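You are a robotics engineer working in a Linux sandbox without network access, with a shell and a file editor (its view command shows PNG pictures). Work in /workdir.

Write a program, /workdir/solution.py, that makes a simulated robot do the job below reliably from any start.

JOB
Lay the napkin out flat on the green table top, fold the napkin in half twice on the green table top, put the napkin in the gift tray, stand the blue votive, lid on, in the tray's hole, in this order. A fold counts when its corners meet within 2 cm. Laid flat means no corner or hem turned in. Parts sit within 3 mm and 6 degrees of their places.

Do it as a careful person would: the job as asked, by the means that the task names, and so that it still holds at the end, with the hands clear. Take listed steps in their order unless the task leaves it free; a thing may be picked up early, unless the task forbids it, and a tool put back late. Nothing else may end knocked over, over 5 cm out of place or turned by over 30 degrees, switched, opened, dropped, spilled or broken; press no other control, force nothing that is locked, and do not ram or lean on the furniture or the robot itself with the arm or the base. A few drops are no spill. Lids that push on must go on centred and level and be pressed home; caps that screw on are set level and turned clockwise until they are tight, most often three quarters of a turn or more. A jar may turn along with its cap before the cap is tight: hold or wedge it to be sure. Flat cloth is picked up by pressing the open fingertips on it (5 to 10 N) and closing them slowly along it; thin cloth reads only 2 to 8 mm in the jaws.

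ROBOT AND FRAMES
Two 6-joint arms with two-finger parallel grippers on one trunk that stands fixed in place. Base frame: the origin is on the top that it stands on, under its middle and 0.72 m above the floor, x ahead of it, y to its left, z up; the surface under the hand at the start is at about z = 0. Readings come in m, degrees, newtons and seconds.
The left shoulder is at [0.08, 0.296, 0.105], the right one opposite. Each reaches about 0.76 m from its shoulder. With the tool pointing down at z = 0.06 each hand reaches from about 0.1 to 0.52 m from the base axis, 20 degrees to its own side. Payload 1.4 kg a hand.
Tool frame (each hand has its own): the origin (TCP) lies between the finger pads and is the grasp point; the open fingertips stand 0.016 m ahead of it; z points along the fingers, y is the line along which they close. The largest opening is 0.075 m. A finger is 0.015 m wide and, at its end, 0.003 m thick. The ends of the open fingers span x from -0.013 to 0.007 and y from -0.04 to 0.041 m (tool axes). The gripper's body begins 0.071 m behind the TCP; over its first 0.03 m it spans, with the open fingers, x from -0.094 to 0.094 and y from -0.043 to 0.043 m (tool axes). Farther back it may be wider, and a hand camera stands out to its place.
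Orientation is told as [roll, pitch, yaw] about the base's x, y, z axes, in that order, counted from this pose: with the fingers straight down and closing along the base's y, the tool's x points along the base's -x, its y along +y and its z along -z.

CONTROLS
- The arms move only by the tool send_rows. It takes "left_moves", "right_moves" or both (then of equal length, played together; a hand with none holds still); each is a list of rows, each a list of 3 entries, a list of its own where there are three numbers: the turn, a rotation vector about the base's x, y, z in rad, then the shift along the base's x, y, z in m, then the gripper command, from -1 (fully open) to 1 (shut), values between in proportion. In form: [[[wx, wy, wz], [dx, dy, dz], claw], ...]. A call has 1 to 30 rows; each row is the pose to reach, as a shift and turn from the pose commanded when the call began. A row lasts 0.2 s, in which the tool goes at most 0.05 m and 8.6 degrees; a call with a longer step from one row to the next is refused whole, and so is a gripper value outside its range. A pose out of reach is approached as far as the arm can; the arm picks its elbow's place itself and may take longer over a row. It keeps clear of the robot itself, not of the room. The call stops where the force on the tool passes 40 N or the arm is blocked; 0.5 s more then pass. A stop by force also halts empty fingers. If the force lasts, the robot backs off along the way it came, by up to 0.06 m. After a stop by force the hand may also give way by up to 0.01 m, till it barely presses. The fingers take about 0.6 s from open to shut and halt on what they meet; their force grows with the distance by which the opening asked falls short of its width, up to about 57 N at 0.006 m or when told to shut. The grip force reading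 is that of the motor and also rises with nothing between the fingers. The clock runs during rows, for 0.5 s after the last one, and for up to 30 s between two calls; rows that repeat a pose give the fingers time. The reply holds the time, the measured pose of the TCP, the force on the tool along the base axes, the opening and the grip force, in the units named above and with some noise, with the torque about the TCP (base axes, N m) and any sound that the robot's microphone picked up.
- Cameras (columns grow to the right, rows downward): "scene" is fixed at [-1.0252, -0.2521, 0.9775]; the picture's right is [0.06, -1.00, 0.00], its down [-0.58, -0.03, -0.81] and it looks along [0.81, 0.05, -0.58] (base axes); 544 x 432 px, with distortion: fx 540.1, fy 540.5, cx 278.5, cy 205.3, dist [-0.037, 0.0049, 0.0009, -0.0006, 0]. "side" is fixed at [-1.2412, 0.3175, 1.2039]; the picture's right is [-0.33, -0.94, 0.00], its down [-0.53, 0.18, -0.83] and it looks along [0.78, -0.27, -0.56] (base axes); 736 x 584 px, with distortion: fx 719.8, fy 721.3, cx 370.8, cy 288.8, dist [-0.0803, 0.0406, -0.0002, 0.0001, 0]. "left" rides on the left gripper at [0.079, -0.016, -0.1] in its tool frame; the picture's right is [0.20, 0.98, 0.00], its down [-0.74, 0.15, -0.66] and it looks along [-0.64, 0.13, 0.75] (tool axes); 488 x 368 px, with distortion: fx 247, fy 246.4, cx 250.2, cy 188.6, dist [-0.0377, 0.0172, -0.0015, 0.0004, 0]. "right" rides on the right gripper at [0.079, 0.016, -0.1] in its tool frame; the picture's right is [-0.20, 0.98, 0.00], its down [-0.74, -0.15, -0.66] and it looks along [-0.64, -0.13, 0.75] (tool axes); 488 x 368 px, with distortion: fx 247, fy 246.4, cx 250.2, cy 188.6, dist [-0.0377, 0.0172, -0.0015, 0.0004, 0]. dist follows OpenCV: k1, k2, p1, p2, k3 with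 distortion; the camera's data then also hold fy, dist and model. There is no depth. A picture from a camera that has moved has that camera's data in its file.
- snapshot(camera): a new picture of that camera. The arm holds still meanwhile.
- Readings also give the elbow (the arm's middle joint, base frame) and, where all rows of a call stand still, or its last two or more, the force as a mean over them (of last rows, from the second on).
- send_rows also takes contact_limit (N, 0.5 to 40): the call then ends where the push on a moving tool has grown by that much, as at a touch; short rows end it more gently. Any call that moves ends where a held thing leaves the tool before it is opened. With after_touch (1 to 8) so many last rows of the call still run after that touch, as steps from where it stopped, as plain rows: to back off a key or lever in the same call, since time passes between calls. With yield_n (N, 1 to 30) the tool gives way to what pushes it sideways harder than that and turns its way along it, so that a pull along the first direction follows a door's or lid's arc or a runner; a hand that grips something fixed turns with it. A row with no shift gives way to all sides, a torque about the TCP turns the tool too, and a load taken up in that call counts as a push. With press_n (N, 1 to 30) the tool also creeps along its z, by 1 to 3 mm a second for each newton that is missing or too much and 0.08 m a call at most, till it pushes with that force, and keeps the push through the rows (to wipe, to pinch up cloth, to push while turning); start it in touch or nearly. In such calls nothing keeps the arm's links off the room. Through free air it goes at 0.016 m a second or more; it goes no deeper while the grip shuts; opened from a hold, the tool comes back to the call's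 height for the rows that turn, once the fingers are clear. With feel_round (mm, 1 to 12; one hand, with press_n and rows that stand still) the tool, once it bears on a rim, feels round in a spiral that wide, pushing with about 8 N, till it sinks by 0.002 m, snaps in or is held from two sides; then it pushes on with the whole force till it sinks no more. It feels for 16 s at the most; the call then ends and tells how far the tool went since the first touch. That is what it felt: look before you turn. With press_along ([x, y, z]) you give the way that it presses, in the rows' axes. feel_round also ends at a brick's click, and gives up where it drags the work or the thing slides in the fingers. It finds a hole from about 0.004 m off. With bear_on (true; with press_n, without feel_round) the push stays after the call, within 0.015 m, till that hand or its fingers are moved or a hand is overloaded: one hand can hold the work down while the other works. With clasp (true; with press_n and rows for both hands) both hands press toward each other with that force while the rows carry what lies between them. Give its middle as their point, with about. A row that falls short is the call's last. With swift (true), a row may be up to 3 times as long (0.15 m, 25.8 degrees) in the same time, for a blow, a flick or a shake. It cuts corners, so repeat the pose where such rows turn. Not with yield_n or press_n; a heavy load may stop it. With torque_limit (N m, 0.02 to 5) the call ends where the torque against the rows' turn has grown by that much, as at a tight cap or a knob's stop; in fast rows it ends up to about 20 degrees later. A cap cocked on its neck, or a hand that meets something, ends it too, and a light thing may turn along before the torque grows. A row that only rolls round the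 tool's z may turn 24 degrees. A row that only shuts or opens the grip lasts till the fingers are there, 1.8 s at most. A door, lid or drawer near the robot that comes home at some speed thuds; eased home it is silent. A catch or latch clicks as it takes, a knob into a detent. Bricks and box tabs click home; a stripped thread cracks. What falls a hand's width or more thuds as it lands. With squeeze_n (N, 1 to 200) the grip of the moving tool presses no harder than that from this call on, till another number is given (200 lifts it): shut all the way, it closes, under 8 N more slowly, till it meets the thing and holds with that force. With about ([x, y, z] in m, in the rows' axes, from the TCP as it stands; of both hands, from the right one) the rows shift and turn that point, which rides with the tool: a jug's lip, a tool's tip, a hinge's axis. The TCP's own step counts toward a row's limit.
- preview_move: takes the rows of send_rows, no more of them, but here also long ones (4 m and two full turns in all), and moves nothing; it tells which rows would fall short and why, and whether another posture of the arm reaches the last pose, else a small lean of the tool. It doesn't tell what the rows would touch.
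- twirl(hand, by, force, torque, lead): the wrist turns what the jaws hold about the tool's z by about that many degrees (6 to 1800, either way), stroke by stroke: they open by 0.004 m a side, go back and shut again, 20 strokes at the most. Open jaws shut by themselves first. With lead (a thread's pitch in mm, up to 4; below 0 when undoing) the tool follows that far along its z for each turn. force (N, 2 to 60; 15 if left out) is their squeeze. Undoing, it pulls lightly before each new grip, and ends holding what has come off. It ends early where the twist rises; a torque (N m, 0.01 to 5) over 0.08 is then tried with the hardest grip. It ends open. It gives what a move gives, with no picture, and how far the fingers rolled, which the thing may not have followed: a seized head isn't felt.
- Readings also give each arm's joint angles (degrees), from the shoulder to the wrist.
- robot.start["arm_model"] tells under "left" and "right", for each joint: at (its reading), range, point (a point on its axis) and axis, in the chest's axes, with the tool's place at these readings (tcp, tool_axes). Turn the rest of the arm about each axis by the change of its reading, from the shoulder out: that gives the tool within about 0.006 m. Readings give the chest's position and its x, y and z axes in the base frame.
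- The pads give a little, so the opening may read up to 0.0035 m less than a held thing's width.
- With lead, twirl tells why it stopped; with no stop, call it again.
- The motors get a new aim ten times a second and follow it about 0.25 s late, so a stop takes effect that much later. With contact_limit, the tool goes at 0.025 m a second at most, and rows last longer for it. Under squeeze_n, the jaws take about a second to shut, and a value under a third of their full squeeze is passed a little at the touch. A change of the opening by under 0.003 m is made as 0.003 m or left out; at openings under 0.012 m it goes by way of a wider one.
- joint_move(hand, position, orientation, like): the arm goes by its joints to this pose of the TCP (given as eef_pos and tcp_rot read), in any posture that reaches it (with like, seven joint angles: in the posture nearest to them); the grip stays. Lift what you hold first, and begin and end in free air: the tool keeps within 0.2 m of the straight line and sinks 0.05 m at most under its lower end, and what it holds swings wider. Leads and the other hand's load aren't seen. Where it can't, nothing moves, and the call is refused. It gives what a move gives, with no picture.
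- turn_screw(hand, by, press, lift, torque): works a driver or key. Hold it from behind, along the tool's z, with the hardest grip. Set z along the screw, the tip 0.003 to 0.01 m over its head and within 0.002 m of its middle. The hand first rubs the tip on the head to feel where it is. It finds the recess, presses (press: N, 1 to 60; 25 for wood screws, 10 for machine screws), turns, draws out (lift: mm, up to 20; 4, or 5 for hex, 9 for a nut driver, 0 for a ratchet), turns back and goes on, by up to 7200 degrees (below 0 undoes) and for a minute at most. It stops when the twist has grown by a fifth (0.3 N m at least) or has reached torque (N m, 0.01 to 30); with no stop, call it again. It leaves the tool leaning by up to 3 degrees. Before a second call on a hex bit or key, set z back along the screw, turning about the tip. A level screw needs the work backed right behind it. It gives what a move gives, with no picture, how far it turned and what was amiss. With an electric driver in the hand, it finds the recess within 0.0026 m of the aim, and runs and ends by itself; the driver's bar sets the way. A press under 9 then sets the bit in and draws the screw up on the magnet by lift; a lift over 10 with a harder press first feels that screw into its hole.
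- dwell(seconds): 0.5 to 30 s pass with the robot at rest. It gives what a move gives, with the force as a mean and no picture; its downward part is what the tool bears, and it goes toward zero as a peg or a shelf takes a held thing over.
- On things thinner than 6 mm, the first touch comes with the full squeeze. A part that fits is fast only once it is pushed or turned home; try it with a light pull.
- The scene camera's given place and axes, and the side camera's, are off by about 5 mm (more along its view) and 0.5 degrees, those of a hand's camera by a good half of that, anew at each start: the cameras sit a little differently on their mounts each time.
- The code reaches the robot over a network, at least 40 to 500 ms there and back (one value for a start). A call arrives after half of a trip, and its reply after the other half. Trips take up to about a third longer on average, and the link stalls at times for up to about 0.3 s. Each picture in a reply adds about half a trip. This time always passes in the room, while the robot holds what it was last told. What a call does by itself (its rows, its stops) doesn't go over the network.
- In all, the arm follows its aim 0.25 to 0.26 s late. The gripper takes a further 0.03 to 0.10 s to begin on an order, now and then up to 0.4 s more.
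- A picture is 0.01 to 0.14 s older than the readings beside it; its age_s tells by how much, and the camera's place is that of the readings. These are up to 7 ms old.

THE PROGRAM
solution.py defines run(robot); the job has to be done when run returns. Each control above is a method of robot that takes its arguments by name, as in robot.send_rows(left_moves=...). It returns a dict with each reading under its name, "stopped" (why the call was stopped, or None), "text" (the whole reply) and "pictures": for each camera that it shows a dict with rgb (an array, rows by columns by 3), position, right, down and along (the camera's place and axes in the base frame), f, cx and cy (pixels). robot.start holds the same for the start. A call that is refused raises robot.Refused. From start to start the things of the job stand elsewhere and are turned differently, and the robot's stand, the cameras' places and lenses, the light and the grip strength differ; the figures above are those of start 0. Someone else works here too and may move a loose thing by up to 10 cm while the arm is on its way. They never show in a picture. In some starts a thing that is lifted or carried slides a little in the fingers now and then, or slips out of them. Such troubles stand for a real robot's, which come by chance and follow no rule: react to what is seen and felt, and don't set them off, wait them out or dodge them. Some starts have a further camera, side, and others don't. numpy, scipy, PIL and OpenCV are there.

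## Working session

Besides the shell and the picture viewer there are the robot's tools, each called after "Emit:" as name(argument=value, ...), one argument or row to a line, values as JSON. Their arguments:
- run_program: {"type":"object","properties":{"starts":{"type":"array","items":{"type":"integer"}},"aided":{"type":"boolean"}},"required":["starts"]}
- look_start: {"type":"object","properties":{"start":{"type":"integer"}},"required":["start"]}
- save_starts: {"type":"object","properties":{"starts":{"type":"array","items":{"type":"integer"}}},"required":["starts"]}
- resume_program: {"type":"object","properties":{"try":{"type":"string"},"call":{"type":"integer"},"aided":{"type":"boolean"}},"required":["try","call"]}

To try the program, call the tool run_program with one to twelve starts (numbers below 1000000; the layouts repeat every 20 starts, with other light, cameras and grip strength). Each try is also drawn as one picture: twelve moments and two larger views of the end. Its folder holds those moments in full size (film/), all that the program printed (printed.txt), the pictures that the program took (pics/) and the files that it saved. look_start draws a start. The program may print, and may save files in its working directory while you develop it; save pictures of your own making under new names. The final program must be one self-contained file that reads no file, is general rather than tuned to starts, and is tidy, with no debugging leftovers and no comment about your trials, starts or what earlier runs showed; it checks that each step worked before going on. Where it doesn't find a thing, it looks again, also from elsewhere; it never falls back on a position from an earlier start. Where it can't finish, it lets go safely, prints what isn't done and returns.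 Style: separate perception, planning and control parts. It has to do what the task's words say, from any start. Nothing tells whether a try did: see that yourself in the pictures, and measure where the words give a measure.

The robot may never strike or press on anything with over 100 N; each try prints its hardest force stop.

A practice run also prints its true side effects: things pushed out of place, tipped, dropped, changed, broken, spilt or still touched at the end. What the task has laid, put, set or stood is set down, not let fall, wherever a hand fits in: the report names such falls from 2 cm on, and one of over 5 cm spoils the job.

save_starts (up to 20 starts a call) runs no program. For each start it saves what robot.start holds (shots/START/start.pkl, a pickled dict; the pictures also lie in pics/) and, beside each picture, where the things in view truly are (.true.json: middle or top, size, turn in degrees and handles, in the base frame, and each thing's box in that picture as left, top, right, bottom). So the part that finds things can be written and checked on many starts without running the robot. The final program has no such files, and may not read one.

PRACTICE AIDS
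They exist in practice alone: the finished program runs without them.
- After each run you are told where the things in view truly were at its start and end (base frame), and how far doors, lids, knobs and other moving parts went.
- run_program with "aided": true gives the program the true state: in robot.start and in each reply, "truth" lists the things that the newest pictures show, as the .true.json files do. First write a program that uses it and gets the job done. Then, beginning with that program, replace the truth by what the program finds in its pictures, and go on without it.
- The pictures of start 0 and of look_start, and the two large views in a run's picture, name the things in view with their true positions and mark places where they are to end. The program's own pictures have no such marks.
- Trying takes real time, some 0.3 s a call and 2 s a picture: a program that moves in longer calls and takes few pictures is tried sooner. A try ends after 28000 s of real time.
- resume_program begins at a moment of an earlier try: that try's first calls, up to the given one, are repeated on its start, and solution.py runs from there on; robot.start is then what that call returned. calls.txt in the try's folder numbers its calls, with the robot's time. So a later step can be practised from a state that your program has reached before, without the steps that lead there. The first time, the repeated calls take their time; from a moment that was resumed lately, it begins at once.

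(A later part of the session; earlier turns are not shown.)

View /workdir/view/a.png

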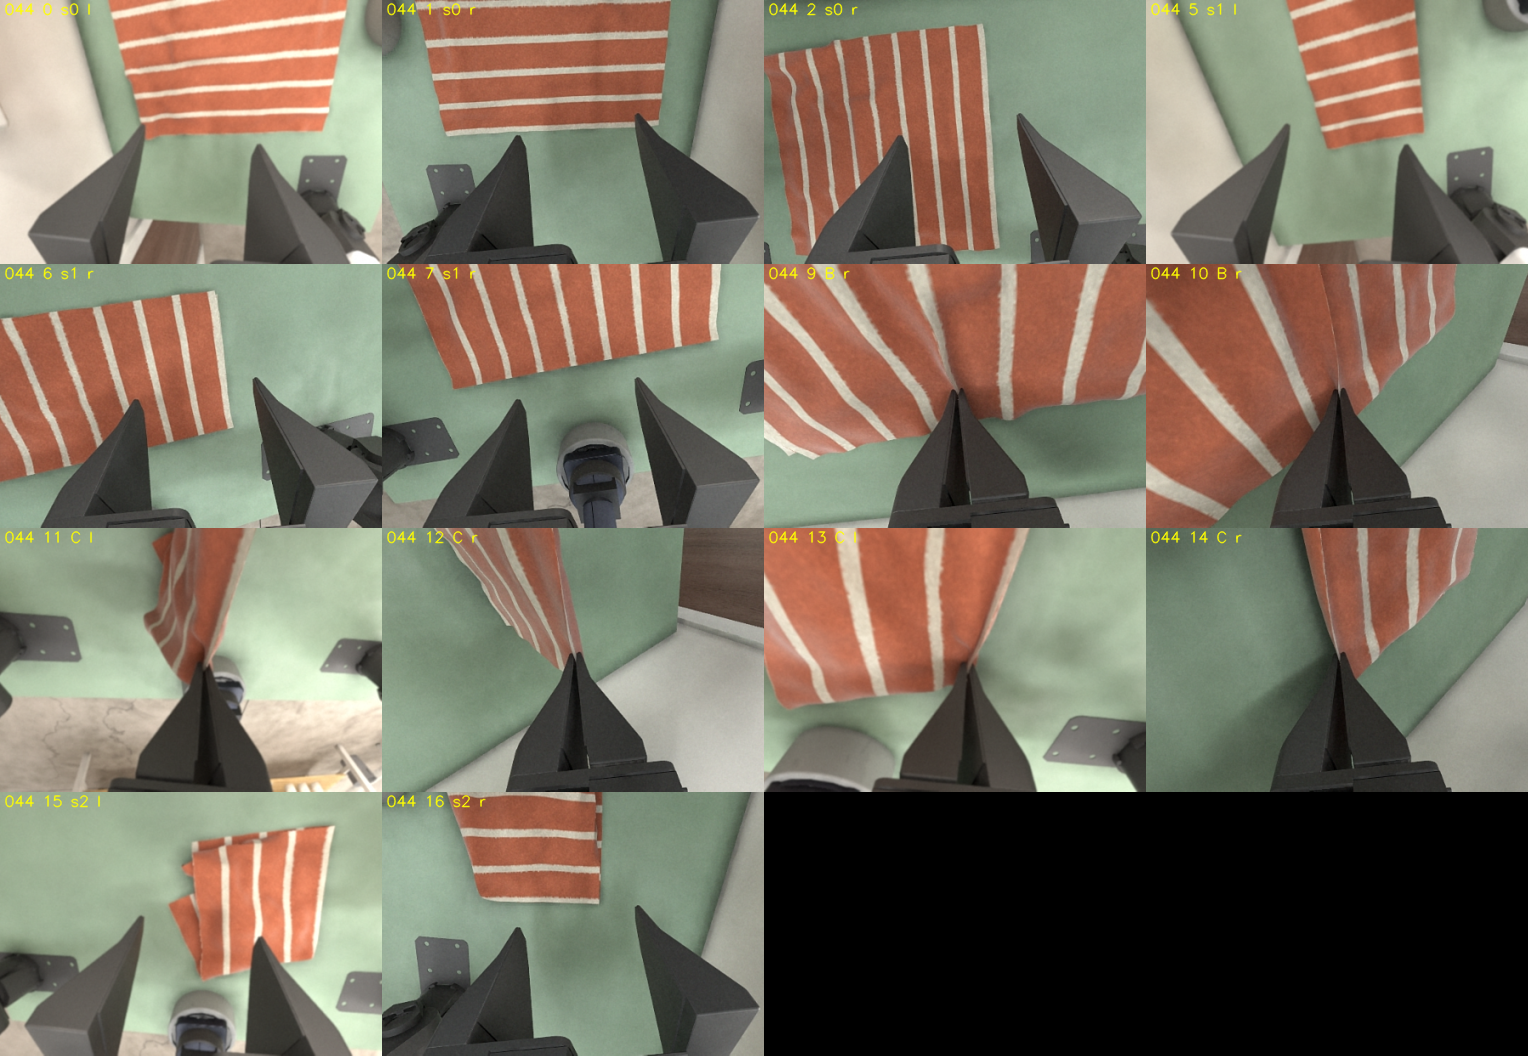

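```bash
cd /workdir && wc -l src/*.py && cat solution.py && cat lib/exp.py lib/x.py lib/dev.py
```

```text
    98 src/a_head.py
   245 src/b_kin.py
   175 src/c_motion.py
    82 src/d_camera.py
    46 src/e_viewplan.py
   106 src/f_colour.py
   123 src/g_calib.py
    58 src/h_eyes.py
   195 src/i_cloth.py
   171 src/i_things.py
    97 src/j_grip.py
   127 src/k_flatplan.py
   105 src/k_foldplan.py
    40 src/k_partplan.py
   202 src/m_hands.py
   144 src/n_parts.py
   139 src/p_job.py
  2153 total
import sys; sys.path.insert(0,'/workdir/lib')
from x import *
import traceback
def run(robot):
    J=setup(robot,'013_start4');m,H=J.motion,J.hands
    def look(tag,*hs):
        J.eyes.tag=tag
        for h in hs:J.eyes.picture(h)
        log('   T',tag,J.clock(),mm(J.K['kin']['own_corners']),mm(m.tip(L)[0]),mm(m.tip(Rr)[0]))
    try:
        n=J.survey(disc_points([.22,0],.2))
        ok,n=J.fold(first_fold,n);log('fold1',ok,fold_gaps(np.array(J.K['kin']['own_corners'])),mm(n.quadrangle()))
        assert ok
        wrapm(H,'clamps',lambda r,h:h==Rr and look('B',Rr));wrapm(H,'through',lambda *a,**k:look('C',L,Rr))
        ok,n=J.fold(second_fold,n);log('fold2',ok,spread_of(np.array(J.K['kin']['own_corners'])))
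    except Exception: log(traceback.format_exc())
"""development wrappers: logging of every step"""
from dev import *
import dev
L,Rr=HANDS
class Spy:
    def __init__(s,rb): s.rb=rb;s.start=rb.start;s.Refused=rb.Refused;s.n=0
    def __getattr__(s,k):
        f=getattr(s.rb,k)
        def g(**o):
            r=f(**o);s.n+=1
            st=r.get('stopped');short=[l for l in r.get('text','').split('\n') if 'short' in l or 'keep' in l or 'sound' in l.lower()]
            if (st and 'contact_limit' not in o) or short: log('   !',k,r.get('clock'),(st or '')[:160],[x[:200] for x in short])
            return r
        return g
def wrapm(obj,name,after,before=None):
    f=getattr(obj,name)
    def g(*a,**k):
        if before:before(*a,**k)
        r=f(*a,**k)
        if after:after(r,*a,**k)
        return r
    setattr(obj,name,g)
def mm(x):return (1000*np.asarray(x)).round().astype(int).tolist()
def spread_of(P): return round(1000*cdist(P[:,:2],P[:,:2]).max())
def fold_gaps(P):
    d=np.linalg.norm(P[:,:2]-np.roll(P,-1,0)[:,:2],axis=1);return mm(d[::2] if d[::2].sum()<d[1::2].sum() else d[1::2])
def setup(robot,resume=None):
    st=robot.start;spy=Spy(robot);m=Motion(spy,MODEL)
    if st['clock']>0:
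        K=pickle.load(open(f'/workdir/runs/{resume}/calib.pkl','rb'))
        for h in HANDS:
            o=m.reply[h+'_opening'];m.opening[h]=0 if o<.012 else o
        e=DevEyes.__new__(DevEyes);e.motion=m;e.shots=[];e.tag='';e.truth=st.get('truth');e.tints,room,e.calibration=K
        e.cameras=e.calibration.cameras;e.room=Room(room.table_back,[a.chain.foot for a in m.arms.values()])
        for h,a in e.calibration.arms.items():m.arms[h].offset,m.arms[h].base,m.arms[h].room=a.offset,a.base,e.room
        e.calibration.arms=m.arms
    else: e=DevEyes(m,st)
    J=Job(m,e);H=J.hands;P=J.parts;n=[0];clock=lambda:f"t{m.reply['clock']:.0f} #{spy.n}";K={};J.K=K;J.clock=clock
    def tr(r,c):
        for t in e.truth or []:
            if 'centre' in t:K[t['name'][-3:]]=t
    wrapm(e,'picture',tr)
    def pre(*a,**k): e.tag=f's{n[0]}';n[0]+=1
    def sv(M,*a,**k):
        pickle.dump((e.tints,e.room,e.calibration),open('calib.pkl','wb'));T=K.get('kin');cs=M.corners();out=[]
        for c in cs:
            t='-'
            if T:
                Q=np.array(T['own_corners']);G=c.eye+(Q-c.eye)*((c.eye[2]-.001)/(c.eye[2]-Q[:,2:]));d=np.linalg.norm(G[:,:2]-c.point,axis=1)
                if d.min()<.012:t=int(d.argmin())
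            if c.score>.2 or t!='-':out.append(f"{c.score:.2f}{'W' if c.hem else 'O'}{c.hemmed_side}:{t}")
        box=M.quadrangle()
        log('SURVEY',e.tag,clock(),'views',len(M.views),'area %.2f'%(M.area/SIDE**2),mm(np.linalg.norm(box-np.roll(box,-1,0),axis=1)),T and T['lies_open'],*out)
        if T:Q=np.array(T['own_corners']);log('    true',mm(Q),mm(np.linalg.norm(Q-np.roll(Q,-1,0),axis=1)),spread_of(Q))
        e.tag='close'
    wrapm(J,'survey',sv,pre)
    def pl(r,ps,*a):
        for h,p in ps.items():log('   pinch',h[0],clock(),mm(p.place),'lean %.0f yaw %.0f'%(np.degrees(np.arcsin(p.axes[2,0])),np.degrees(yaw_of(p.axes))),'tip',mm(m.tip(h)[0]),m.reply[h+'_opening'],'OK' if r else 'FAIL')
    wrapm(H,'pinch',pl)
    wrapm(H,'look_again',lambda r,h,*a:r or log('   moved',h));wrapm(H,'hover',lambda r,ps:r or log('   no hover'))
    def sp(s,*a):
        log('SPREAD',''.join('C' if x.corner else 'p' for x in s.holds),'promise %.2f width %.3f-%.3f trail %.0f cost %.2f'%(s.promise,s.width,s.widest,np.degrees(s.lay.trail),s.carry.cost),
            [mm(x.point) for x in s.holds],'askew',[round(np.degrees(wrap(yaw_of(s.carry.take[h].axes)+np.pi/2-x.line,np.pi))) for h,x in zip(s.lay.hands,s.holds)])
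    wrapm(H,'spread',lambda r,*a:r or log(' spread FAILED',clock()),sp)
    wrapm(H,'streak',lambda r,*a:log(' streak done',r,clock()),lambda h,*a:log('STREAK',h))
    wrapm(H,'fold',lambda r,*a:log(' fold done',r,clock()),lambda *a:log('FOLD',clock()))
    wrapm(H,'deliver',lambda r,*a:log(' deliver done',r,clock()),lambda *a:log('DELIVER',clock()))
    wrapm(H,'through',lambda r,st,**k:r or 'contact_limit' in k or log('   through failed',m.reply['left_opening'],m.reply['right_opening'],mm(m.tip(L)[0]),mm(m.tip(Rr)[0])))
    def gl(r,goals,*a,**k):
        if r and 'contact_limit' not in k:log('   go:',r[:60],{h[0]:mm(m.aim(h)[0]) for h in goals})
        if k.get('contact_limit')==7:log('   stretch',bool(r),mm(m.tip(L)[0]-m.tip(Rr)[0]),m.reply['left_force'],m.reply['right_force'])
    wrapm(m,'go',gl);wrapm(m,'travel',lambda r,h,*a,**k:r and log('   travel:',list(h),r[:60]))
    def st(tag,r=None):log('  ',tag,clock(),r,'tip',mm(m.tip(Rr)[0]),m.reply['right_opening'],*[f"{k} {mm(K[k]['centre'])} {K[k]['tilt']}" for k in('lid','dle') if k in K])
    wrapm(P,'search',lambda r,name,*a:st('found '+name,mm(r[0].place)),lambda name,*a:setattr(e,'tag','find'+name[0]))
    wrapm(P,'take',lambda r,*a:st('took',r and mm(r.place)),lambda *a:setattr(e,'tag','take'))
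    wrapm(P,'carry',lambda r,*a:r or st('carry failed'))
    wrapm(P,'lower',lambda r,*a:st('lowered',(mm(r[0].place),None if r[1] is None else mm(r[1]))),lambda *a:setattr(e,'tag','lower'))
    wrapm(P,'seat',lambda r,h,held,place,*a:st('seated',(r,mm(P.height(h,held)-place[2]))),lambda *a:setattr(e,'tag','seat'))
    wrapm(P,'set_back',lambda r,*a:st('set back'))
    return J
"""helpers for single experiments"""
from exp import *
def nap(e,cam='scene'):
    e.picture(cam);T=e.nap();P=np.array(T['own_corners']);log('TRUTH',e.tag,e.motion.reply['clock'],T['lies_open'],(1000*P).round().astype(int).tolist());return P
def drag(J,strokes,force=3,yaws=None):
    m,H=J.motion,J.hands
    for h,(a,b) in strokes.items():
        p=at_height(a,.05);arm=m.arms[h];ax=arm.easy_axes(p,arm.facing(p) if yaws is None else yaws[h])
        q,_=arm.follow(p+UP*.04,ax,arm.reach(p,ax[None])[0][0],m.balls(OTHER[h]));m.travel({h:q},0.0,floor=.06)
    m.go({h:Move(at_height(a,.014)) for h,(a,b) in strokes.items()},speed=.12)
    H.touch_down({h:a for h,(a,b) in strokes.items()})
    H.press({h:[Move(at_height(b,m.aim(h)[0][2]))] for h,(a,b) in strokes.items()},force)
    for h in strokes:say(m,h,'dragged')
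    m.go({h:Move(m.aim(h)[0]+UP*.06) for h in strokes},speed=.12)
def view(J,tag,h,c,r):
    J.eyes.tag=tag;J.eyes.look({h:disc_points(c,r)});T=J.eyes.nap();P=np.array(T['own_corners']);log('TRUTH',tag,J.motion.reply['clock'],T['lies_open'],(1000*P).round().astype(int).tolist());return P
def grip_at(J,h,hold,yaw):
    g=Grips(J.motion.arms[h],hold,np.array([yaw]),None);return g.q[0]
def corner_hold(P,i,margin=.01):
    inw=unit(unit(P[(i+1)%4]-P[i])+unit(P[(i-1)%4]-P[i]));return Hold(P[i],bearing(inw),0,margin)
def shot(J,tag,*hs):
    J.eyes.tag=tag
    for h in hs:J.eyes.picture(h)
    T=J.eyes.nap();P=np.array(T['own_corners']);log('TRUTH',tag,J.motion.reply['clock'],T['lies_open'],(1000*P).round().astype(int).tolist());J.eyes.tag='close';return P
def post(J,h,p,ax):
    q,ok=J.motion.arms[h].reach(at_height(p,.004),ax[None]);assert ok[0],(h,p);return q[0]
def iron(J,h,corner,inw,yaw,depth=.05,force=3):
    m,H=J.motion,J.hands;a=corner+depth*heading(inw);ax=tool_axes(yaw);q=post(J,h,a,ax)
    above,_=m.arms[h].follow(at_height(a,.08),ax,q,m.balls(OTHER[h]));m.travel({h:above},0.0,floor=.07)
    m.go({h:Move(at_height(a,.012),ax)},speed=.12);H.touch_down({h:a});z=m.aim(h)[0][2]
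    H.press({h:[Move(at_height(a-s*.0375*heading(inw),z),opening=.075*s) for s in(.33,.66,1)]},force);say(m,h,'ironed')
    m.go({h:Move(m.aim(h)[0]+UP*.08)},speed=.15)
def mid_pinch(J,pts,axs,opening=.036,force=6):
    m,H=J.motion,J.hands
    for h in pts:
        q=post(J,h,pts[h],axs[h]);above,miss=m.arms[h].follow(at_height(pts[h],.08),axs[h],q,m.balls(OTHER[h]));m.travel({h:above},opening,floor=.07)
    m.go({h:Move(at_height(pts[h],.014),axs[h]) for h in pts},speed=.12)
    for h in pts:H.touch_down({h:pts[h]})
    H.press({h:[Move(opening=opening/2),Move(opening=0)] for h in pts},force)
    for h in pts:say(m,h,'pinched')

def both_views(J,tag,c=(.215,0),r=.16):
    J.eyes.tag=tag;J.eyes.look({h:np.array([[c[0]+a*r,c[1]+SIGN[h]*b*r,0] for a,b in[(-1,0),(-1,.5),(-1,1),(-.5,1),(0,1),(.5,1),(1,1),(1,.5),(1,0),(0,.3)]]) for h in HANDS})
    T=J.eyes.nap();P=np.array(T['own_corners']);log('TRUTH',tag,J.motion.reply['clock'],T['lies_open'],(1000*P).round().astype(int).tolist(),(1000*np.linalg.norm(P-np.roll(P,1,0),axis=1)).round());J.eyes.tag='close';return P
def press(J,moves,force,settle=5,**o):
    m=J.motion;paths,_=m.plan(moves,least_rows=3)
    return m.play({h:[(m.aimed_joints(h),m.opening[h])]*settle+p for h,p in paths.items()},rest=1,press_n=force,press_along=[0,0,-1],**o)
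def pinch2(J,starts,ends,axs,opening=.036,force=6,**o):
    m=J.motion;qs={}
    for h in starts:
        qs[h],_=m.arms[h].follow(at_height(starts[h],.07),axs[h],post(J,h,starts[h],axs[h]),None)
    m.travel(qs,opening,floor=.06)
    m.go({h:[Move(tip_over(starts[h],.02,axs[h]),axs[h]),Move(tip_over(starts[h],.006,axs[h]))] for h in starts},speed=.12,least_rows=2)
    for h in starts:say(m,h,'down')
    press(J,{h:[Move(m.aim(h)[0]+at_height(ends[h]-starts[h],0)*s,opening=opening*(1-s)) for s in(.5,1)] for h in starts},force,**o)
    for h in starts:say(m,h,'pinched')
def lean_axes(yaw,apart,toward):
    """lean `apart` about the closing axis, then lean toward"""
    return turn([toward[1],-toward[0],0.])@turn(yaw*UP)@TOOL_DOWN@turn([0,apart,0])
def fold1(J,P,bias=.003):
    m=J.motion
    a,b=(P[1]+P[2])/2,(P[0]+P[3])/2;d=unit(a-b);line=bearing(d);near=heading(line+np.pi/2)
    pts={L:a-.018*d+bias*near,Rr:b+.018*d+bias*near};yaws={L:line-np.pi,Rr:line};AP=-.2
    pinch2(J,pts,pts,{h:lean_axes(yaws[h],AP,(0,0)) for h in HANDS})
    t={h:m.tip(h)[0] for h in HANDS};c0=(t[L]+t[Rr])[:2]/2;half=np.linalg.norm(t[L]-t[Rr])/2+.003
    def at(c,z,sw=0,lean=0):
        return {h:Move(at_height(c+SIGN[h]*half*heading(line+sw),z),lean_axes(yaws[h]+sw,AP,heading(line+sw-np.pi/2)*lean)) for h in HANDS}
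    def thru(*st,**o):return m.go({h:[s[h] for s in st] for h in HANDS},**o)
    sw=R(90)-line;X=lambda x:np.array([x,0.])
    thru(at(c0,.1),at(X(.25),.165,sw,.3),at(X(.335),.16,sw,.6),speed=.15,rest=2);shot(J,'top',L)
    thru(at(X(.30),.125,sw,.6),at(X(.175),.025,sw,.3),at(X(.15),.012,sw,0),speed=.15)
    return half
def fold2(J,c,yaw=0,bias=.007,op=.06):
    m=J.motion;c=np.array(c)+[0,bias]
    pinch2(J,{Rr:c},{Rr:c},{Rr:tool_axes(yaw)},opening=op)
def tighten(J,hs):
    m=J.motion
    for _ in range(3):
        weak=[h for h in hs if m.reading(h,'gripper_force')<35]
        if not weak:break
        m.play({h:[(m.aimed_joints(h),o) for o in(.00375,0,0)] for h in weak})
        for h in weak:say(m,h,'tightened')
def box_of(J,v,c):
    M=ClothMap(c,.25,J.eyes.open_table);M.add(v);b,f=M.rectangle();log('box',(1000*b).round().tolist(),round(f,2),(1000*np.linalg.norm(b-np.roll(b,1,0),axis=1)).round());return b
import os
def variant(name):
    n=0
    while True:
        try: os.makedirs(f'/workdir/data/var/{name}/{n}');log('VARIANT',n);return n
        except FileExistsError: n+=1
def pair_at(c,line,half,z,apart,tilt=0,yawoff=None):
    """hands on a line through c; left at the + end. tilt: fingers point to the right of the line"""
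    out={}
    for h in HANDS:
        g=lambda v:v[h] if isinstance(v,dict) else v
        yaw=line-(np.pi if h==L else 0)+(g(yawoff) if yawoff else 0)
        out[h]=Move(at_height(np.asarray(c)+SIGN[h]*half*heading(line),z),lean_axes(yaw,-g(apart),heading(line-np.pi/2)*g(tilt)))
    return out
def thru(m,*st,**o):
    r=m.go({h:[s[h] for s in st] for h in HANDS},**o)
    if r:log('thru',r)
def report(m,tag,want=None):
    log(tag,'room %.3f'%m.arms[L].room_beside(m.aimed_joints(L),m.balls(Rr)),*[f"{h[0]} {m.aim(h)[0]} z{m.aim(h)[1][:,2]} q{np.degrees(m.aimed_joints(h)).round().astype(int)} dev{np.degrees(np.linalg.norm(turn_vector(want[h].axes@m.aim(h)[1].T))).round() if want else ''}" for h in HANDS])
def at_pt(m,h,p,yaw,extra=(0,0)):
    """easy axes plus an extra lean"""
    p=np.array(p,float);ax=m.arms[h].easy_axes(p,yaw);return Move(p,turn([extra[1],-extra[0],0.])@ax)
def unpinch(J,shifts,opening=.05,force=3):
    m=J.motion
    press(J,{h:[Move(m.aim(h)[0]+at_height(d,0)*opening/2*s,opening=opening*s) for s in(.4,.7,1)] for h,d in shifts.items()},force)
    m.go({h:Move(m.aim(h)[0]+UP*.05) for h in shifts},speed=.15)
def tight2(J,h,fake=False):
    m=J.motion
    for k in range(3):
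        if fake or m.reading(h,'opening')<.004:return True
        o=m.reading(h,'opening')+.003+.003*k
        m.go({h:[Move(m.aim(h)[0]+UP*.001,opening=o),Move(opening=0)]},least_rows=2);say(m,h,'tightened')
    return m.reading(h,'opening')<.004
import pickle, glob, numpy as np, builtins, time, copy
for f in sorted(glob.glob('/workdir/src/[a-y]_*.py')): exec(compile(open(f).read(),f,'exec'))
np.set_printoptions(precision=3,suppress=True,linewidth=170)
S0=pickle.load(open('/workdir/shots/0/start.pkl','rb'));MODEL=S0['arm_model']
R=np.radians
def log(*a,**k):
    with open('log.txt','a') as f: builtins.print(*a,file=f,**k)
def slim(r): return {k:v for k,v in r.items() if k not in('pictures','text','arm_model','truth')}
class DevEyes(Eyes):
    """saves every prepared view"""
    def __init__(s,m,start): s.shots=[];s.tag='start';s.truth=start.get('truth');super().__init__(m,start)
    def picture(s,c):
        r=s.motion.robot.snapshot(camera=c);s.truth=r.get('truth');return s._prepare(c,r['pictures'][c])
    def _prepare(s,c,p):
        v=super()._prepare(c,p)
        rec=dict(cam=c,tag=s.tag,pic=p,truth=s.truth,state=slim(s.motion.reply),place=v.place,axes=v.axes,free=np.packbits(v.free),tint=v.colours.tint)
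        with open('shots.pkl','ab') as f: pickle.dump(rec,f)
        v.index=len(s.shots);s.shots.append(1);return v
    def nap(s):
        for t in s.truth or []:
            if t['name']=='napkin':return t
def load_shots(run):
    out=[]
    with open(f'/workdir/runs/{run}/shots.pkl','rb') as f:
        while True:
            try: out.append(pickle.load(f))
            except EOFError: break
    return out[0] if isinstance(out[0],list) else out
def view_of(s):
    v=View(s['pic'])
    if 'place' in s:
        v.place,v.axes=s['place'],s['axes'];v.free=np.unpackbits(s['free'])[:v.free.size].reshape(v.free.shape)>0
    v.colours=Colours(v,s.get('tint'));return v
def truth_of(s,name='napkin'):
    for t in s['truth'] or []:
        if t['name']==name and 'centre' in t:return t
def say(m,h,tag=''):
    L=m.reply;log(tag,h,L['clock'],'aim',m.aim(h)[0],'tip',m.tip(h)[0],'F',L[h+'_force'],'open',L[h+'_opening'],L[h+'_gripper_force'],(L['stopped'] or '')[:70])
```

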